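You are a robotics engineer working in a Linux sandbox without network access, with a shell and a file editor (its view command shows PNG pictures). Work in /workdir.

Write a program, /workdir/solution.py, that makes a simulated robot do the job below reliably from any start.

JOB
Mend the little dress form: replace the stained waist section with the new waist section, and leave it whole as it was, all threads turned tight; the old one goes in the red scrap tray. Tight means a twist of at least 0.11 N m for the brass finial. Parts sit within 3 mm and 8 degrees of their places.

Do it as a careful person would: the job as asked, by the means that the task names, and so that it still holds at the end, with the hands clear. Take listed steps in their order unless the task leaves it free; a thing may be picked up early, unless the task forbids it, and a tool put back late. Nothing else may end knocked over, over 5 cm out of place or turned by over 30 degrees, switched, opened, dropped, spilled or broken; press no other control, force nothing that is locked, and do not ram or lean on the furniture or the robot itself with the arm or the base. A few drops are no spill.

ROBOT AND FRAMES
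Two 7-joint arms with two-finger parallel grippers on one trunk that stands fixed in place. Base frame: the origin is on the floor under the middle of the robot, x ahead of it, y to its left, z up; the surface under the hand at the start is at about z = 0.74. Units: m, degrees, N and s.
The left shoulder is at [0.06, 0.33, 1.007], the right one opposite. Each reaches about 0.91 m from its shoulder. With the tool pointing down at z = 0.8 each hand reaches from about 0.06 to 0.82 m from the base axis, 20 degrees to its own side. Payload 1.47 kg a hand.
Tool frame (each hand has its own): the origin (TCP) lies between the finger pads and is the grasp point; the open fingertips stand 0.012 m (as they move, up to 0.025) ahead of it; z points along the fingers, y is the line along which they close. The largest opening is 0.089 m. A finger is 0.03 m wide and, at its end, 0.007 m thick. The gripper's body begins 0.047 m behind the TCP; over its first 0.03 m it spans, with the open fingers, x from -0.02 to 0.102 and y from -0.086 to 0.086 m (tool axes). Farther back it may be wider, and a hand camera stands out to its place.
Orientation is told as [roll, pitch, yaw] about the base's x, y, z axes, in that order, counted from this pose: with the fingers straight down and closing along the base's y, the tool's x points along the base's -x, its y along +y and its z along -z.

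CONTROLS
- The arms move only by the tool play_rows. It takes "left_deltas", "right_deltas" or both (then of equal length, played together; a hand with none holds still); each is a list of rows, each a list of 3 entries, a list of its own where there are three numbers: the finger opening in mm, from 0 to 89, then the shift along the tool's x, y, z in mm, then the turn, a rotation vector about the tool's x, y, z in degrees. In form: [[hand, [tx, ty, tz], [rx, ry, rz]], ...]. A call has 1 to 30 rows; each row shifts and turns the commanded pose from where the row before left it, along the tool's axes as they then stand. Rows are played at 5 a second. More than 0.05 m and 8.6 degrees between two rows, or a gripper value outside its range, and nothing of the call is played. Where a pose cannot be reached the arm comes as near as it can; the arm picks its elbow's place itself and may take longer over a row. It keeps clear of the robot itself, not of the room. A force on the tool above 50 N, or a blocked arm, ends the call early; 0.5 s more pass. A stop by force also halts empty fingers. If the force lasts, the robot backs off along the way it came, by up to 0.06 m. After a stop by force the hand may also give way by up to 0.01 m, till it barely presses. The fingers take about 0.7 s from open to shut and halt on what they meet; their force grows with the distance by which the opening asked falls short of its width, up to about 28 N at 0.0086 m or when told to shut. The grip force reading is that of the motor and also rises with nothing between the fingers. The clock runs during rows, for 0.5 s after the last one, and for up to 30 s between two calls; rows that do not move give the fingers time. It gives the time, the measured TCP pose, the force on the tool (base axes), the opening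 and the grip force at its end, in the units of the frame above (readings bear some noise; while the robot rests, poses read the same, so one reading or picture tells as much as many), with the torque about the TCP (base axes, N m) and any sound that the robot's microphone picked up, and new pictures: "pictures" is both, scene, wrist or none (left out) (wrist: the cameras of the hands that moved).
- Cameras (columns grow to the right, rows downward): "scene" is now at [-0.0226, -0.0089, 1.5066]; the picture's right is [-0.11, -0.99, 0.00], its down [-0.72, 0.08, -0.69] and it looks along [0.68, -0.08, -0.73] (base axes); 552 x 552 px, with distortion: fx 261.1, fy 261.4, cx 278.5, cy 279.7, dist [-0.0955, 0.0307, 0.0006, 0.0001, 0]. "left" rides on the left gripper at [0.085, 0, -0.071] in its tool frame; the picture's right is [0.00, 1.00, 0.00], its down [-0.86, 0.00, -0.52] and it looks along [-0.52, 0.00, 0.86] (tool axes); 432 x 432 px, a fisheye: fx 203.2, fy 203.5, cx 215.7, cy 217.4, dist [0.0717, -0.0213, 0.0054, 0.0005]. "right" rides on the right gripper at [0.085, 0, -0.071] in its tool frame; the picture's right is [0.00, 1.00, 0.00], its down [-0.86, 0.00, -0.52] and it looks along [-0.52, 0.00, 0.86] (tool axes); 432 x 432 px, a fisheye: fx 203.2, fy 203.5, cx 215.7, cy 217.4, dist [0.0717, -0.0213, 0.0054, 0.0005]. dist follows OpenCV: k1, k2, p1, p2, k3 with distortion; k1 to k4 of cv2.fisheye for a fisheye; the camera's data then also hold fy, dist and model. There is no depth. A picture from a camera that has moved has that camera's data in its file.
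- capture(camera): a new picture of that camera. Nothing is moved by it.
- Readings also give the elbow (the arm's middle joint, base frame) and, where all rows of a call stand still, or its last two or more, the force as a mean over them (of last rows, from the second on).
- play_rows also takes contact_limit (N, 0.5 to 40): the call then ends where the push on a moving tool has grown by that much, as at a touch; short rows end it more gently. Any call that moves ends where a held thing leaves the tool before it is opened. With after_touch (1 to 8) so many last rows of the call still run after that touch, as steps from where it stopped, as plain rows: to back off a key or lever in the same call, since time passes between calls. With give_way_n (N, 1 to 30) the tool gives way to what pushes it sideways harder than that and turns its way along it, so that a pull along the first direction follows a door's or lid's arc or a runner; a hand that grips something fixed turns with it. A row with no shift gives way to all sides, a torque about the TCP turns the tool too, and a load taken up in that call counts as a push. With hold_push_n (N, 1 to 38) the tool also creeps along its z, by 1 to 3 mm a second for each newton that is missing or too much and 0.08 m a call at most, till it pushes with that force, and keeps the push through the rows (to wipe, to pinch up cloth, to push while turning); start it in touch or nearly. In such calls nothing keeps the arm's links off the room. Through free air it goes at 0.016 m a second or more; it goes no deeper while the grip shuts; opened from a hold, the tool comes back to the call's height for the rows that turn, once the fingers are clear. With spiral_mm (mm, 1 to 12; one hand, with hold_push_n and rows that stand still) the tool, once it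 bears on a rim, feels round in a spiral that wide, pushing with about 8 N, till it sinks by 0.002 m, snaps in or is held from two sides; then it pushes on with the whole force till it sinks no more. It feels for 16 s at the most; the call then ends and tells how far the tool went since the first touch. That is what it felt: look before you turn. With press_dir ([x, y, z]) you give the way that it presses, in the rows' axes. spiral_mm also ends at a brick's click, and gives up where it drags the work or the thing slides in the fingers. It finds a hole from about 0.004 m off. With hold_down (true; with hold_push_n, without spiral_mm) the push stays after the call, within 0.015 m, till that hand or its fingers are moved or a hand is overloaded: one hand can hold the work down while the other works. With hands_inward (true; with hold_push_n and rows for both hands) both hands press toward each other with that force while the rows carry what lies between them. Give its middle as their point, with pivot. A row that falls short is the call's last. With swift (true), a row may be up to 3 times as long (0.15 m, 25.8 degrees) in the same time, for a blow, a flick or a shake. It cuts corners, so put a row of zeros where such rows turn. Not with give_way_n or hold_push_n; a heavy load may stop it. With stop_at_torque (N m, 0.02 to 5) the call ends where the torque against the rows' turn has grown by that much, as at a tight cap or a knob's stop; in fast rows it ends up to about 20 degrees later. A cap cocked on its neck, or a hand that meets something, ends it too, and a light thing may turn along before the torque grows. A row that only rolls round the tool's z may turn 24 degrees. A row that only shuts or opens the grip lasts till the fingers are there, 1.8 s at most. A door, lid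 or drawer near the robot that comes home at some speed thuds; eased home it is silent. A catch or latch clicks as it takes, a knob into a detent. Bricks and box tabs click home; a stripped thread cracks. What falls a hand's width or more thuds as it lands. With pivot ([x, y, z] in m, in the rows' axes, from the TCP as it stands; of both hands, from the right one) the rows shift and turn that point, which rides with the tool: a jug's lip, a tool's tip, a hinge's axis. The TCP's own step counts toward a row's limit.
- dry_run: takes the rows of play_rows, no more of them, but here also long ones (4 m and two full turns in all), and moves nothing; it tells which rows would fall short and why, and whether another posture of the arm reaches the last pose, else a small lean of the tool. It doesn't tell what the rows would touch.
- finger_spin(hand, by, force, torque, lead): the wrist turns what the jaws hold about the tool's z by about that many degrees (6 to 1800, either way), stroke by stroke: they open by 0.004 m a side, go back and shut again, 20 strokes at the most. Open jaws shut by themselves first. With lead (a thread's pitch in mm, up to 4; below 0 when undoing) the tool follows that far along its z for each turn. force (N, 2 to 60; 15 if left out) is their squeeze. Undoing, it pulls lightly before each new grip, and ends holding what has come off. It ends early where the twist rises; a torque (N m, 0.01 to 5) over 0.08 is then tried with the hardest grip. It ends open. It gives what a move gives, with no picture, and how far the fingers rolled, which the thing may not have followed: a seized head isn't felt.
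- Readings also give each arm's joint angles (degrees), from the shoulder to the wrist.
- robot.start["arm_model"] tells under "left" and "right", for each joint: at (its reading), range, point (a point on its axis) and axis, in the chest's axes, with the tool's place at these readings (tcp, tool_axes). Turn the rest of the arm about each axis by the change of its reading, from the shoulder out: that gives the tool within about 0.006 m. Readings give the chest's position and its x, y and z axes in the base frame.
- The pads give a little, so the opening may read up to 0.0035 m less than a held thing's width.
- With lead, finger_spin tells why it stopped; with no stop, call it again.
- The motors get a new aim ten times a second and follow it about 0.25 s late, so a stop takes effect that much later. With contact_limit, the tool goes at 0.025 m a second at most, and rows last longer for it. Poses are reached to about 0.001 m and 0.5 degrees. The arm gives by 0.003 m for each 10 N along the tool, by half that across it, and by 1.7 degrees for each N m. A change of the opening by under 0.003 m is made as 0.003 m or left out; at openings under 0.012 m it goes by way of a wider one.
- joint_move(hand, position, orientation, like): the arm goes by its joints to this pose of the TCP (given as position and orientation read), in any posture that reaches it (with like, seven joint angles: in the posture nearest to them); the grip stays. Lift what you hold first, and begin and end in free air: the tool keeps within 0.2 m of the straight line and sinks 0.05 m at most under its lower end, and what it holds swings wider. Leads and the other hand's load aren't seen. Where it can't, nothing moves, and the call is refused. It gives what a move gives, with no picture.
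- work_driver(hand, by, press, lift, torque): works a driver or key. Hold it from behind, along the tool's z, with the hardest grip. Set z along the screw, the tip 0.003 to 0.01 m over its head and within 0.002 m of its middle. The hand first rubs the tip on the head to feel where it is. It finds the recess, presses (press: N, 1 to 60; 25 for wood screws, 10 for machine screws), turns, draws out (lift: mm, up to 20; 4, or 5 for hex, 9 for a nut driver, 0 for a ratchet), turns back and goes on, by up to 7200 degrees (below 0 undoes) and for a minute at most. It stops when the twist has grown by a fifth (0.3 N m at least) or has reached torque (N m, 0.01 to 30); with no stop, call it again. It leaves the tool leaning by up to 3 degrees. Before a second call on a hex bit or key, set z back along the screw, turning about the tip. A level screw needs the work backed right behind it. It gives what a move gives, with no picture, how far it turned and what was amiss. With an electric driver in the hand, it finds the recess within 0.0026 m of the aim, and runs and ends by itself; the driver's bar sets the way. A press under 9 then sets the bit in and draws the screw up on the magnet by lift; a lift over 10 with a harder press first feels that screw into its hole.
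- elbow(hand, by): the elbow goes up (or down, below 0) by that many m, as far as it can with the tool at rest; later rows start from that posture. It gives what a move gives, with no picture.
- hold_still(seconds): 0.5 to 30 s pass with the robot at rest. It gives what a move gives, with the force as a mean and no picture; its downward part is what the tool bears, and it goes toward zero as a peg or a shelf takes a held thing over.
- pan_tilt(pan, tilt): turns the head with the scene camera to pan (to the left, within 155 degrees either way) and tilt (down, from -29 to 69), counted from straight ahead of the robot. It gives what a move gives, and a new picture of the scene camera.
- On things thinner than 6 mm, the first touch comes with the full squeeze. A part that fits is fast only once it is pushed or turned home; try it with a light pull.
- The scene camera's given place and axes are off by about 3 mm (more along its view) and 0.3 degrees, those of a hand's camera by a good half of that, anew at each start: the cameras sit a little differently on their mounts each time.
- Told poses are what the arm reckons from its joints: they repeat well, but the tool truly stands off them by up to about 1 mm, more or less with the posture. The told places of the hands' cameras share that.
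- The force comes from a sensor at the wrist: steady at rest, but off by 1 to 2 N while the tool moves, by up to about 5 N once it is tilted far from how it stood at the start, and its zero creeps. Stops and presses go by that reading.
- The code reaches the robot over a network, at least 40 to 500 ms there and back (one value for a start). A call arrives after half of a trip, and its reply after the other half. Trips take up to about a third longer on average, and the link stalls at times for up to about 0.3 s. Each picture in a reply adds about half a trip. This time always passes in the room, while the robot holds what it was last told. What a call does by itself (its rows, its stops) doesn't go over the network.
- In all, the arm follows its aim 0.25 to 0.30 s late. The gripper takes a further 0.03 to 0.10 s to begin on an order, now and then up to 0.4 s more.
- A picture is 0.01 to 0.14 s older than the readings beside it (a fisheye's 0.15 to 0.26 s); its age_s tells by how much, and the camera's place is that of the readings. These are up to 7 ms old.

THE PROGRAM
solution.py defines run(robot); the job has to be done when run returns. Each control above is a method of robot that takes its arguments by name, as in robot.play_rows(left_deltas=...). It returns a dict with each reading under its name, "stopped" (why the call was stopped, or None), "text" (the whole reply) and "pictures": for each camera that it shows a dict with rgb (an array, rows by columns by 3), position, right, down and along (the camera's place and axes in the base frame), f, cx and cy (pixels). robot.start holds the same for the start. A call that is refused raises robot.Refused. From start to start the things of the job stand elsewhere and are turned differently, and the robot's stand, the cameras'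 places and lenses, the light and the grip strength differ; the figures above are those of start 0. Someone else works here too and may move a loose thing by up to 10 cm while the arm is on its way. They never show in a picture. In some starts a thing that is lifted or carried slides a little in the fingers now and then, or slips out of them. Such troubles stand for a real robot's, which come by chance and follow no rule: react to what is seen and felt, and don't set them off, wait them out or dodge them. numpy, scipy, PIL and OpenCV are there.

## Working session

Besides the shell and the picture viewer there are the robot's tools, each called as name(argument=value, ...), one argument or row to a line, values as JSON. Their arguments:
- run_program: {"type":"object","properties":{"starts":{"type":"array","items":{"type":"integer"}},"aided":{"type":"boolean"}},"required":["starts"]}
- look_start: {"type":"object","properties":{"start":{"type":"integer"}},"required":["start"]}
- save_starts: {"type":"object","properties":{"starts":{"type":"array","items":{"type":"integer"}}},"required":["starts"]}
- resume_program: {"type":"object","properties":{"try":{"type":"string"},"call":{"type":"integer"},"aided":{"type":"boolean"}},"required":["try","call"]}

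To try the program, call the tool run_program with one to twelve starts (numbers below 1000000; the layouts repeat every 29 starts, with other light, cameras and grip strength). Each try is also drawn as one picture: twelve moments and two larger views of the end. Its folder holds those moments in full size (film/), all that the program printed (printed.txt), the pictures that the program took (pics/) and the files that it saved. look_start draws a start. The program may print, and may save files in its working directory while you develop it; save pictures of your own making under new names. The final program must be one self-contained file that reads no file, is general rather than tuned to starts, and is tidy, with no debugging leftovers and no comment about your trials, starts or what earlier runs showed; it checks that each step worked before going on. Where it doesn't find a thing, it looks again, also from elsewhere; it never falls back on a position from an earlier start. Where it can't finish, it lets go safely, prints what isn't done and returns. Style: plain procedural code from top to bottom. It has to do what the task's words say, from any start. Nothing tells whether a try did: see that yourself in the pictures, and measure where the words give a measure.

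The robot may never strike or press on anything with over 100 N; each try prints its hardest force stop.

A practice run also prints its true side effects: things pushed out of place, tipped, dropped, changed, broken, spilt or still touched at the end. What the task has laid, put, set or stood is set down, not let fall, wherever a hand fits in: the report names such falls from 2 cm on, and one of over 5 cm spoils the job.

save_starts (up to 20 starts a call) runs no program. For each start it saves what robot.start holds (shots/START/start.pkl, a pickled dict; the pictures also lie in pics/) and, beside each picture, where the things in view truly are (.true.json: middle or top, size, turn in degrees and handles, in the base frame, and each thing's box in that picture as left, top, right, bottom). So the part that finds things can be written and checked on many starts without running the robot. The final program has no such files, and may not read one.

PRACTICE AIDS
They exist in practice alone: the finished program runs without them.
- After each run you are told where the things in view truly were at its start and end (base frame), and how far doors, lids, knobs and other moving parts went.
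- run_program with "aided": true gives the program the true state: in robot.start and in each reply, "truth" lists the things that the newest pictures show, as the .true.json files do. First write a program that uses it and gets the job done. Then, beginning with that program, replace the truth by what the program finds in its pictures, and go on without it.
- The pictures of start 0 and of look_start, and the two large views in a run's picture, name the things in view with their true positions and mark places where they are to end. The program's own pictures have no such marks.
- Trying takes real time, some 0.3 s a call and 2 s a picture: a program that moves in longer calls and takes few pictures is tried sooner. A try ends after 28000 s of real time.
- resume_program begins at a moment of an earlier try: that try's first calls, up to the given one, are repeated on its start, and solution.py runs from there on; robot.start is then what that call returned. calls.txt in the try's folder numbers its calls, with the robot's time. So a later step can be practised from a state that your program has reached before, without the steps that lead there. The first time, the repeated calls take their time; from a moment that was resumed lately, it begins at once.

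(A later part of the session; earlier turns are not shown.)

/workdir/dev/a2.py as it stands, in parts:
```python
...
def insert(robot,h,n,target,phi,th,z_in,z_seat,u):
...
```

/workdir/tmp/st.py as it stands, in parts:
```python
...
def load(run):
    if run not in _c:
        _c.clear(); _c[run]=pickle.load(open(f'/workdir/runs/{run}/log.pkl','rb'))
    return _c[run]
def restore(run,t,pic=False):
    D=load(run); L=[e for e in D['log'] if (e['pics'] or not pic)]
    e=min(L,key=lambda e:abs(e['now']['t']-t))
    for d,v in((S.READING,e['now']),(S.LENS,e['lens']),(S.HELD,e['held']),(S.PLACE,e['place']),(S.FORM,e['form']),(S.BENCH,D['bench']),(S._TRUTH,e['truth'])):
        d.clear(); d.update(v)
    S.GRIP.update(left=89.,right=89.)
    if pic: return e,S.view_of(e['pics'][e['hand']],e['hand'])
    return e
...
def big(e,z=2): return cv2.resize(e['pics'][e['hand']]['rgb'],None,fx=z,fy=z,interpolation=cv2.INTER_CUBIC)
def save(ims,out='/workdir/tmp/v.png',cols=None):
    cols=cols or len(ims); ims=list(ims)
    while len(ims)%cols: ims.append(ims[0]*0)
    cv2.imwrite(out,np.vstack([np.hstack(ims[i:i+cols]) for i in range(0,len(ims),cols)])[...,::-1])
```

```bash
cd /workdir && python3 - <<'EOF'
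import pickle,glob
for d in sorted(glob.glob('runs/076_*')):
    L=pickle.load(open(d+'/log.pkl','rb'))['log']
    print(d)
    last=None
    for e in L:
        t=e['truth']
        n=t.get('neck block'); f=t.get('dress form foot'); b=t.get('brass finial')
        if n and f and b:
            cur=(n['yaw'],f['yaw'],b['yaw'])
            if last is None or cur[0]!=last[0] :
                print('  t=%.0f'%e['now']['t'],'neck',n['yaw'],n['centre'],'form',f['yaw'],'finial',b['yaw'],b['centre'][2])
            last=cur
EOF
for d in runs/076_start40{02,09,10}; do echo == $d; grep -A8 -e '---- neck row' $d/log.txt | cut -c1-190;  grep -A12 -e '---- neck post' $d/log.txt | cut -c1-190; done
```

```text
runs/076_start4002
  t=0 neck -95.0 [0.586, 0.008, 0.959] form -95.0 finial -95.0 0.986
  t=150 neck -94.0 [0.585, 0.008, 0.959] form -94.0 finial -67.0 0.992
  t=204 neck -82.0 [0.32, 0.382, 0.75] form -94.0 finial -61.0 0.757
  t=753 neck -86.0 [0.464, -0.085, 1.0] form -96.0 finial -61.0 0.757
  t=785 neck -87.0 [0.581, 0.006, 0.959] form -95.0 finial -61.0 0.757
  t=818 neck -86.0 [0.581, 0.006, 0.959] form -95.0 finial -66.0 0.992
  t=962 neck -87.0 [0.582, 0.006, 0.959] form -95.0 finial -93.0 0.986
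runs/076_start4004
  t=0 neck -79.0 [0.471, -0.019, 0.959] form -79.0 finial -79.0 0.986
  t=155 neck -78.0 [0.471, -0.019, 0.959] form -79.0 finial -49.0 0.992
  t=172 neck -77.0 [0.472, -0.019, 0.959] form -79.0 finial 128.0 0.758
runs/076_start4005
  t=0 neck -73.0 [0.5, 0.088, 0.959] form -73.0 finial -73.0 0.986
  t=261 neck -91.0 [0.348, -0.315, 0.75] form -73.0 finial -63.0 0.757
  t=825 neck -78.0 [0.372, 0.175, 0.999] form -74.0 finial -63.0 0.757
  t=844 neck -77.0 [0.5, 0.089, 0.959] form -74.0 finial -63.0 0.757
  t=900 neck -76.0 [0.5, 0.089, 0.959] form -73.0 finial -47.0 0.992
runs/076_start4009
  t=0 neck -105.0 [0.664, 0.09, 0.959] form -104.0 finial -104.0 0.986
  t=157 neck -104.0 [0.663, 0.09, 0.959] form -104.0 finial -71.0 0.992
  t=212 neck -84.0 [0.372, 0.357, 0.75] form -104.0 finial -56.0 0.757
  t=573 neck -96.0 [0.532, 0.004, 0.998] form -105.0 finial -56.0 0.757
  t=576 neck -98.0 [0.663, 0.09, 1.005] form -105.0 finial -56.0 0.757
  t=614 neck -97.0 [0.663, 0.09, 0.959] form -105.0 finial -67.0 0.992
runs/076_start4010
  t=0 neck -75.0 [0.513, 0.011, 0.959] form -75.0 finial -75.0 0.986
  t=255 neck -90.0 [0.338, -0.316, 0.75] form -75.0 finial -65.0 0.757
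  t=708 neck -73.0 [0.376, 0.098, 0.999] form -75.0 finial -65.0 0.757
  t=712 neck -80.0 [0.514, 0.011, 1.006] form -75.0 finial -65.0 0.757
  t=728 neck -81.0 [0.513, 0.011, 0.959] form -75.0 finial -65.0 0.757
  t=785 neck -80.0 [0.514, 0.011, 0.959] form -74.0 finial -44.0 0.992
== runs/076_start4002
173 ---- neck row
179 form [0.5855 0.0091 0.795 ] -95.0 q0.90 | err [0.5 1.1] true yaw -94.0 tilt 0
183 top neck [0.5859 0.009  0.95  ] yaw -97 up 1.00 q0.73 | err [0.9 1.  1. ] true yaw -94.0 tilt 0
187 grip neck r[ 0.5852 -0.0009  0.9753] 85/60 F[-2.0, 0.1, -1.3] M[0.14, -0.16, -0.26] g28.8
193 held neck moved [ 0.4 -0.3  0. ] lean 7.9 q0.71 | err [0.9 0.7 0.6] true yaw -94.0 tilt 0
193 form [0.5863 0.0092 0.795 ] -93.9 q0.83 | err [1.3 1.2] true yaw -94.0 tilt 0
200 down neck 0.6 r[0.32   0.3748 0.766 ] 90/60 F[-1.6, 0.4, -0.4] M[0.11, -0.11, -0.24] g28.4
204 follow neck [0.3201 0.3838 0.7408] yaw -81 up 1.00 q0.80 | err [0.1 1.8 0.8] true yaw -82.0 tilt 0
204 ---- shoulder row
734 ---- neck post
738 take neck right (([0.3201, 0.3738, 0.7665]), (90.0), 60) None
740 follow neck [0.3188 0.3851 0.7404] yaw -80 up 1.00 q0.76 | err [-1.2  3.1  0.4] true yaw -82.0 tilt 0
744 follow neck [0.32   0.3834 0.7411] yaw -85 up 1.00 q0.78 | err [0.  1.4 1.1] true yaw -82.0 tilt 0
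746 grip neck r[0.321  0.3737 0.7658] 90/60 F[-1.5, 0.3, -1.0] M[0.13, -0.13, -0.21] g28.4
753 form [0.5811 0.0052 0.795 ] -94.5 q0.85 | err [ 0.1 -0.8] true yaw -96.0 tilt 0
753 held neck moved [ 2.3 -1.3  0. ] lean 0.3 q0.73 | err [ 0.9  1.1 -0.5] true yaw -86.0 tilt 0
755 held neck moved [-0.1 -0.4  0. ] lean 7.0 q0.64 | err [0.7 0.4 1. ] true yaw -86.0 tilt 0
757 above neck | err [-0.2 -1. ] true yaw -96.0 tilt 0 r[ 0.58   -0.0047  1.0107] 86/60 F[-1.7, 0.1, -1.4] M[0.15, -0.16, -0.22] g28.4
759 slide neck 16.8 r[ 0.5809 -0.0041  0.9916] 86/60 F[-1.6, -0.1, -1.2] M[0.15, -0.15, -0.21] g28.4
778 SPIRAL neck 0.1 r[ 0.581  -0.004   0.9749] 85/60 F[-0.5, 1.3, 2.7] M[0.19, -0.13, -0.23] g28.4
785 form [0.5818 0.0068 0.795 ] -95.0 q0.60 | err [0.8 0.8] true yaw -95.0 tilt 0
785 on post neck {0.949: (0.78), 0.967: (0.34), 0.981: (0.13)}
== runs/076_start4009
181 ---- neck row
186 form [0.6622 0.0919 0.795 ] -104.0 q0.78 | err [-0.8  1.9] true yaw -104.0 tilt 0
191 top neck [0.6624 0.0914 0.949 ] yaw -104 up 1.00 q0.74 | err [-0.6  1.4 -0. ] true yaw -104.0 tilt 0
195 grip neck r[0.6601 0.0811 0.9768] 76/60 F[0.1, 0.4, -0.5] M[0.04, -0.02, -0.02] g28.8
202 held neck moved [-0.2  0.   0. ] lean 0.6 q0.74 | err [-0.7  1.2  0.5] true yaw -104.0 tilt 1
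202 form [0.6612 0.0922 0.795 ] -104.5 q0.82 | err [-1.8  2.2] true yaw -104.0 tilt 0
208 down neck 0.1 r[0.3708 0.3482 0.768 ] 90/60 F[0.1, 0.3, -0.1] M[0.05, -0.01, -0.02] g28.8
212 follow neck [0.3704 0.358  0.7406] yaw -89 up 1.00 q0.82 | err [-1.6  1.   0.6] true yaw -84.0 tilt 0
212 ---- shoulder row
558 ---- neck post
561 take neck right (([0.3704, 0.348 , 0.7665]), (90.0), 60) None
562 follow neck [0.3703 0.358  0.7425] yaw -84 up 1.00 q0.79 | err [-1.7  1.   2.5] true yaw -84.0 tilt 0
566 follow neck [0.3703 0.3578 0.7417] yaw -83 up 1.00 q0.82 | err [-1.7  0.8  1.7] true yaw -84.0 tilt 0
568 grip neck r[0.3699 0.3481 0.7674] 90/60 F[0.0, 0.6, -0.6] M[0.02, 0.0, -0.02] g28.8
573 form [0.662  0.0925 0.795 ] -104.1 q0.87 | err [-1.   2.5] true yaw -105.0 tilt 0
573 held neck moved [-0.6 -0.2  0. ] lean 1.3 q0.74 | err [-0.4  1.  -0.5] true yaw -96.0 tilt 1
576 held neck moved [-0.2 -0.3  0. ] lean 1.5 q0.66 | err [-0.6  0.7 -0.6] true yaw -98.0 tilt 1
577 above neck | err [-0.4  1.6] true yaw -105.0 tilt 0 r[0.6605 0.0821 1.0124] 75/61 F[0.0, 0.6, -0.7] M[0.03, -0.01, -0.04] g28.8
580 slide neck -0.6 r[0.6607 0.082  0.9757] 75/61 F[0.2, 0.7, 0.1] M[0.0, 0.01, -0.02] g28.8
585 form [0.6626 0.0928 0.795 ] -104.4 q0.70 | err [-0.4  2.8] true yaw -105.0 tilt 0
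585 on post neck {0.949: (0.74), 0.967: (0.31), 0.981: (0.09)}
585 ---- finial post
== runs/076_start4010
218 ---- neck row
224 form [0.5127 0.011  0.795 ] -74.7 q0.83 | err [-0.3  0. ] true yaw -75.0 tilt 0
230 top neck [0.513  0.0115 0.9517] yaw -74 up 1.00 q0.75 | err [-0.   0.5  2.7] true yaw -75.0 tilt 0
235 grip neck l[0.5104 0.0214 0.9757] -74/61 F[-0.3, -0.4, 0.3] M[0.04, -0.02, 0.06] g28.8
242 held neck moved [0.1 0.4 0. ] lean 0.6 q0.80 | err [-0.5  1.5  3.3] true yaw -75.0 tilt 1
242 form [0.514  0.0106 0.795 ] -75.7 q0.77 | err [ 1.  -0.4] true yaw -75.0 tilt 0
249 down neck 3.0 l[ 0.338  -0.3047  0.7671] -90/60 F[-0.2, 0.0, 0.7] M[-0.02, -0.04, 0.08] g28.8
255 follow neck [ 0.3375 -0.3154  0.7427] yaw -85 up 1.00 q0.82 | err [-0.5  0.6  2.7] true yaw -90.0 tilt 0
255 ---- shoulder row
689 ---- neck post
694 take neck left (([ 0.3375, -0.3055,  0.7665]), (-90.0), 60) None
695 follow neck [ 0.3377 -0.3149  0.7407] yaw -84 up 1.00 q0.89 | err [-0.3  1.1  0.7] true yaw -90.0 tilt 0
700 follow neck [ 0.3378 -0.3144  0.7415] yaw -85 up 1.00 q0.77 | err [-0.2  1.6  1.5] true yaw -90.0 tilt 0
701 grip neck l[ 0.3379 -0.3057  0.7669] -90/60 F[-0.5, 0.3, 0.3] M[-0.02, -0.05, 0.08] g28.8
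708 form [0.5128 0.0114 0.795 ] -72.4 q0.80 | err [-0.2  0.4] true yaw -75.0 tilt 0
708 held neck moved [-0.  -0.5  0. ] lean 0.6 q0.84 | err [-0.   0.6 -0.6] true yaw -73.0 tilt 1
712 held neck moved [-0.2  1.8  0. ] lean 1.3 q0.61 | err [-0.   1.3 -0.6] true yaw -80.0 tilt 0
714 above neck | err [ 0.9 -0.1] true yaw -75.0 tilt 0 l[0.5114 0.0182 1.0119] -72/60 F[-0.7, 0.2, 0.2] M[0.03, -0.04, 0.07] g28.5
716 slide neck 15.4 l[0.5113 0.0188 0.9913] -73/60 F[-1.8, 1.2, 0.0] M[0.04, -0.02, 0.06] g28.5
721 SPIRAL neck -0.4 l[0.5109 0.0192 0.9755] -73/60 F[-0.4, 0.1, 1.0] M[-0.01, -0.05, 0.07] g28.5
728 form [0.5125 0.0119 0.795 ] -72.5 q0.69 | err [-0.5  0.9] true yaw -75.0 tilt 0
728 on post neck {0.949: (0.79), 0.967: (0.28), 0.981: (0.05)}
```

```bash
cd /workdir && python3 - <<'EOF'
import sys; sys.path.insert(0,'tmp')
from st import *
run='076_start4004'
ims=[]
for t in (19,183,212,226):
    e,v=restore(run,t,True); ims.append(big(e,2)[80:700,130:730]); print(t,e['now']['t'],{k:(x['centre'],x['yaw']) for k,x in e['truth'].items() if k in('green spares tray','new waist section','brass finial')})
save(ims,cols=2)
L=load(run)['log']
for e in L:
    n=e['now']
    if 183<n['t']<240: print(round(n['t'],1),e['hand'],n[e['hand']+'_position'],n[e['hand']+'_orientation'],n[e['hand']+'_ft_force'],n[e['hand']+'_finger_gap'],str(n['stopped'])[:60])
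EOF
```

```text
19 19.1 {'new waist section': ([0.562, 0.165, 0.755], -91.0), 'brass finial': ([0.471, -0.019, 0.986], -79.0), 'green spares tray': ([0.562, 0.165, 0.746], -91.0)}
183 183.4 {'new waist section': ([0.563, 0.17, 0.755], -90.0), 'brass finial': ([0.599, 0.144, 0.758], 128.0), 'green spares tray': ([0.562, 0.165, 0.746], -91.0)}
212 212.5 {'new waist section': ([0.635, 0.116, 0.755], -91.0), 'brass finial': ([0.672, 0.105, 0.758], 159.0), 'green spares tray': ([0.635, 0.111, 0.746], -92.0)}
226 225.5 {'new waist section': ([0.635, 0.116, 0.755], -91.0), 'brass finial': ([0.672, 0.105, 0.758], 159.0), 'green spares tray': ([0.635, 0.111, 0.746], -92.0)}
183.4 left [0.6152, 0.0794, 0.8698] [0.0, 0.3, 121.5] [0.1, 0.0, 0.1] 0.0889 None
189.0 left [0.2716, 0.4511, 1.2692] [-0.1, 0.0, 49.8] [0.1, -0.5, -0.3] 0.0577 None
194.9 left [0.5993, 0.147, 0.8027] [0.1, 0.4, -22.4] [0.5, -0.2, 0.0] 0.0577 None
197.6 left [0.5993, 0.147, 0.7739] [-0.1, -0.2, -22.3] [0.2, 0.1, 0.3] 0.0577 stopped in row 8 (left hand): the force on the tool changed 
198.9 left [0.6002, 0.1472, 0.7765] [0.2, -0.5, -21.9] [0.6, 1.3, 4.5] 0.0343 None
203.2 left [0.6763, 0.1027, 0.7768] [-0.1, 0.0, -22.2] [-1.5, 1.2, 5.5] 0.0343 None
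204.9 left [0.6763, 0.1027, 0.7769] [0.0, 0.0, -22.1] [0.0, 0.2, 0.0] 0.0573 None
206.2 left [0.676, 0.1021, 0.8329] [-0.5, 0.2, -22.1] [0.1, 0.1, 0.0] 0.0573 None
211.6 left [0.6776, 0.0576, 0.8716] [-0.1, -0.2, 127.3] [-0.2, 0.2, 0.0] 0.0889 None
212.5 left [0.6779, 0.0574, 0.8712] [-0.1, -0.2, 127.3] [0.1, 0.3, 0.1] 0.0889 None
217.9 left [0.2683, 0.4483, 1.2697] [-0.1, 0.0, 50.4] [-0.1, 0.0, 0.1] 0.0519 None
224.6 left [0.6739, 0.1149, 0.8289] [-0.2, -30.3, -111.0] [0.1, 0.4, 0.2] 0.0519 None
225.5 left [0.6737, 0.1146, 0.829] [0.0, -30.2, -111.2] [0.2, 0.0, 0.3] 0.0519 None
228.2 left [0.6749, 0.1153, 0.7927] [0.1, -29.8, -111.3] [0.3, -0.1, 1.1] 0.0519 stopped in row 9 (left hand): the force on the tool changed 
229.7 left [0.6749, 0.1149, 0.8529] [-0.2, -29.5, -111.1] [0.5, 0.1, 0.6] 0.0519 None
230.7 left [0.6754, 0.1155, 0.8304] [0.0, -30.4, -111.2] [0.8, -0.4, 0.5] 0.0519 None
231.7 left [0.6751, 0.1156, 0.8299] [-0.1, -30.3, -111.2] [0.3, 0.0, 0.7] 0.0519 None
234.4 left [0.6751, 0.1158, 0.7927] [-0.1, -30.3, -110.7] [0.3, 0.0, 1.1] 0.0519 stopped in row 10 (left hand): the force on the tool changed
236.0 left [0.6751, 0.115, 0.8524] [0.1, -29.9, -110.7] [0.2, 0.1, 0.0] 0.0519 None
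237.3 left [0.6744, 0.1147, 0.8302] [0.1, -29.9, -110.8] [0.7, -0.1, 0.2] 0.0519 None
238.2 left [0.6743, 0.1146, 0.8304] [0.1, -29.9, -110.8] [0.7, 0.0, 0.1] 0.0519 None
```

View /workdir/tmp/v.png

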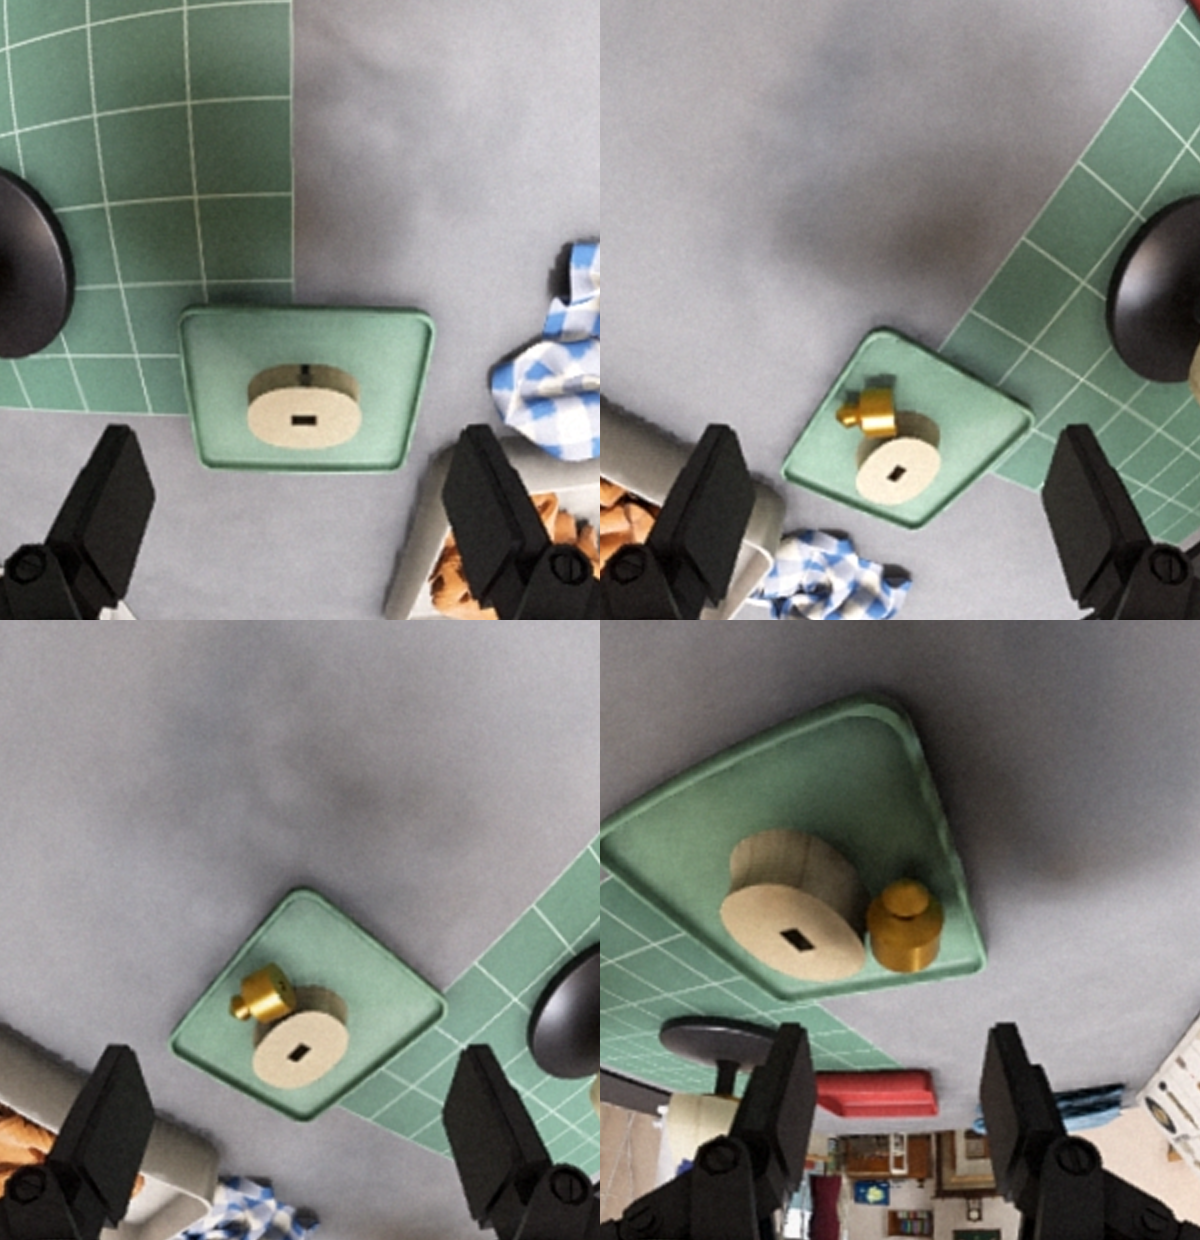

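```bash
cd /workdir && grep -A22 -m1 -e '---- new waist post' runs/076_start4002/log.txt | cut -c1-230; head -6 runs/076_start4002/log.txt | cut -c1-200; grep -H ' DRAG' runs/0[4-7]*/log.txt | cut -c1-150; python3 - <<'EOF'
import sys; sys.path.insert(0,'tmp')
from st import *
run='076_start4002'
L=load(run)['log']; last=None
for e in L:
    x=e['truth'].get('green spares tray'); w=e['truth'].get('new waist section')
    if x and (x['centre'],w['centre'])!=last: print(e['now']['t'],x['centre'],x['yaw'],w['centre'],w['yaw']); last=x['centre'],w['centre']
ims=[]
for e in L:
    if e['pics'] and 385<e['now']['t']<450: ims.append(big(e,1)); print(e['now']['t'])
save(ims[:8],cols=4)
EOF
```

```text
361 ---- new waist post
373 take new waist left (([0.5487, 0.1719, 0.773 ]), (83.4425699979646), 0) 0
374 follow new waist [0.5537 0.1773 0.7483] yaw -96 up 1.00 q0.93 | err [1.  6.2 4.3] true yaw -96.0 tilt 0
375 take new waist left (([0.554 , 0.1772, 0.7699]), (84.32320401806379), 0) 0
376 follow new waist [0.5536 0.1773 0.7482] yaw -96 up 1.00 q0.93 | err [0.9 6.3 4.2] true yaw -96.0 tilt 0
380 follow new waist [0.5538 0.177  0.7477] yaw -96 up 1.00 q0.88 | err [1.1 5.9 3.7] true yaw -96.0 tilt 0
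382 grip new waist l[0.5538 0.1777 0.7699] 84/0 F[0.3, -0.1, 0.6] M[0.02, 0.04, 0.0] g46.3
392 down new waist 0.3 l[0.3994 0.0637 0.7662] 90/0 F[0.1, 0.6, 0.9] M[-0.07, 0.1, -0.01] g46.3
396 follow new waist [0.4002 0.064  0.7447] yaw -90 up 1.00 q0.94 | err [0.5 6.  4.7] true yaw -90.0 tilt 0
406 inspect new waist [0.3941 0.0584 0.7438] yaw -90 up 1.00 q0.90 1 | err [-5.6  0.4  3.8] true yaw -90.0 tilt 0
418 DRAG pinch new waist 86.39999999999996 (([0.3849, 0.0588, 0.7755]), (-0.3683333972153946), 55) [0.4082 0.1457 0.7755] l[0.3848 0.0587 0.7762] -1/55 F[0.0, 0.2, 0.5] M[-0.02, 0.1, -0.02] g62.9
422 dragged l[0.4084 0.1457 0.7761] -0/55 F[-0.1, 0.2, 0.3] M[-0.04, 0.07, -0.04] g62.9
432 inspect new waist [0.4196 0.146  0.7417] yaw -90 up 1.00 q0.87 1 | err [-4.1  1.   1.7] true yaw -90.0 tilt 0
442 take new waist right (([0.42  , 0.136 , 0.7683]), (90.34099713796613), 60) None
443 follow new waist [0.4242 0.1465 0.74  ] yaw -90 up 1.00 q0.85 | err [0.5 1.5 0. ] true yaw -90.0 tilt 0
444 take new waist right (([0.4244, 0.1366, 0.7665]), (89.8294061426621), 60) None
445 follow new waist [0.424  0.1469 0.7394] yaw -91 up 1.00 q0.87 | err [ 0.3  1.9 -0.6] true yaw -90.0 tilt 0
449 follow new waist [0.4239 0.1464 0.7396] yaw -90 up 1.00 q0.85 | err [ 0.2  1.4 -0.4] true yaw -90.0 tilt 0
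451 grip new waist r[0.4238 0.1367 0.7672] 90/60 F[-1.5, 0.4, -0.6] M[0.06, -0.1, -0.19] g46.3
456 form [0.5863 0.0101 0.795 ] -94.4 q0.62 | err [1.3 2.1] true yaw -95.0 tilt 0
456 held new waist moved [-0.7 -1.   0. ] lean 0.8 q0.77 | err [0.8 0.1 0.7] true yaw -93.0 tilt 1
460 held new waist moved [-0.   0.3  0. ] lean 0.9 q0.70 | err [ 0.4  1.  -0.4] true yaw -94.0 tilt 0
461 above new waist | err [1.1 1.8] true yaw -95.0 tilt 0 r[ 0.5858 -0.0001  1.0122] 85/60 F[-2.0, 0.0, -1.4] M[0.13, -0.16, -0.26] g46.3
0 survey [0.58  0.005 0.795] [ 0.4775 -0.1538] [0.55 0.17 0.  ] 0.18450000000000008
8 form [0.5833 0.005  0.795 ] -92.5 q0.63 | err [-1.7 -3. ] true yaw -95.0 tilt 0
8 row right left 0.32
12 inspect new waist [0.5484 0.1719 0.7471] yaw -97 up 1.00 q0.88 1 | err [-4.3  0.9  3.1] true yaw -96.0 tilt 0
19 strokes 0 120 -31.845639107938407
21 form [0.5879 0.0049 0.795 ] -97.4 q0.60 | err [ 2.9 -3.1] true yaw -95.0 tilt 0
runs/055_start102/log.txt:400 DRAG shoulder (([0.5881, 0.2073, 0.7893]), 0, 50) [-1.  0.  0.] l[0.5073 0.2076 0.7854] -0/50 F[0.0, 0.2, 1.3] M[-0.04, 
runs/055_start102/log.txt:420 DRAG shoulder (([0.514 , 0.2057, 0.7914]), 0, 25) [-1.  0.  0.] l[0.4336 0.2048 0.7774] 0/25 F[0.0, 0.4, 0.0] M[-0.07, 0
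runs/070_start3014/log.txt:254 DRAG finial 46.89999999999992 (([0.5459, 0.1448, 0.7714]), (-16.455978314028442), 55) [-0.9659  0.2588  0.    ] l[0.544
runs/070_start3014/log.txt:588 DRAG shoulder 0.0 (([0.5394, 0.1476, 0.7925]), (-89.36873521822457), 55) [-0.9659  0.2588  0.    ] l[0.5388 0.1476 0.79
runs/072_start65/log.txt:341 DRAG push shoulder 0.0 (([0.6162, 0.1592, 0.7796]), (-41.20353839950485), 55) [0.5712 0.0812 0.7796] l[0.616  0.1593 0.77
runs/072_start65/log.txt:471 DRAG push chest 0.0 (([0.6271, 0.1837, 0.7804]), (-80.56581828098422), 55) [0.5821 0.1058 0.7804] l[0.6272 0.1847 0.781 ]
runs/072_start65/log.txt:657 DRAG pinch bust 87.12617288107081 (([0.5771, 0.047 , 0.7719]), (51.496475045165084), 55) [0.4901 0.0237 0.7719] l[0.5764 
runs/072_start65/log.txt:826 DRAG push rib 0.0 (([0.5978, 0.0204, 0.7805]), (21.054747176241335), 55) [0.5745 0.1073 0.7805] l[0.5979 0.0208 0.7805] 2
runs/072_start65/log.txt:885 DRAG pinch rib 72.89999999999944 (([0.5717, 0.139 , 0.7691]), (47.0420263889053), 55) [0.4937 0.094  0.7691] l[0.5707 0.1
runs/076_start4002/log.txt:418 DRAG pinch new waist 86.39999999999996 (([0.3849, 0.0588, 0.7755]), (-0.3683333972153946), 55) [0.4082 0.1457 0.7755] l
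runs/076_start4004/log.txt:199 DRAG pinch finial 57.294863728670634 (([0.5995, 0.1467, 0.7726]), (-202.2113038533219), 0) [0.6774 0.1017 0.7726] l[0.6
6.0 [0.553, 0.171, 0.746] -96.0 [0.553, 0.171, 0.755] -96.0
396.1 [0.553, 0.171, 0.746] -96.0 [0.4, 0.058, 0.751] -90.0
431.8 [0.553, 0.171, 0.746] -96.0 [0.424, 0.145, 0.751] -90.0
456.1 [0.553, 0.171, 0.746] -96.0 [0.469, -0.081, 0.999] -93.0
460.3 [0.553, 0.171, 0.746] -96.0 [0.586, 0.009, 1.006] -94.0
520.0 [0.553, 0.171, 0.746] -96.0 [0.469, -0.084, 0.994] -95.0
523.0 [0.553, 0.171, 0.746] -96.0 [0.582, 0.007, 1.006] -94.0
560.6 [0.553, 0.171, 0.746] -96.0 [0.581, 0.006, 0.85] -96.0
962.0 [0.553, 0.171, 0.746] -96.0 [0.582, 0.006, 0.85] -97.0
396.1
406.3
431.8
443.1
445.2
449.3
```

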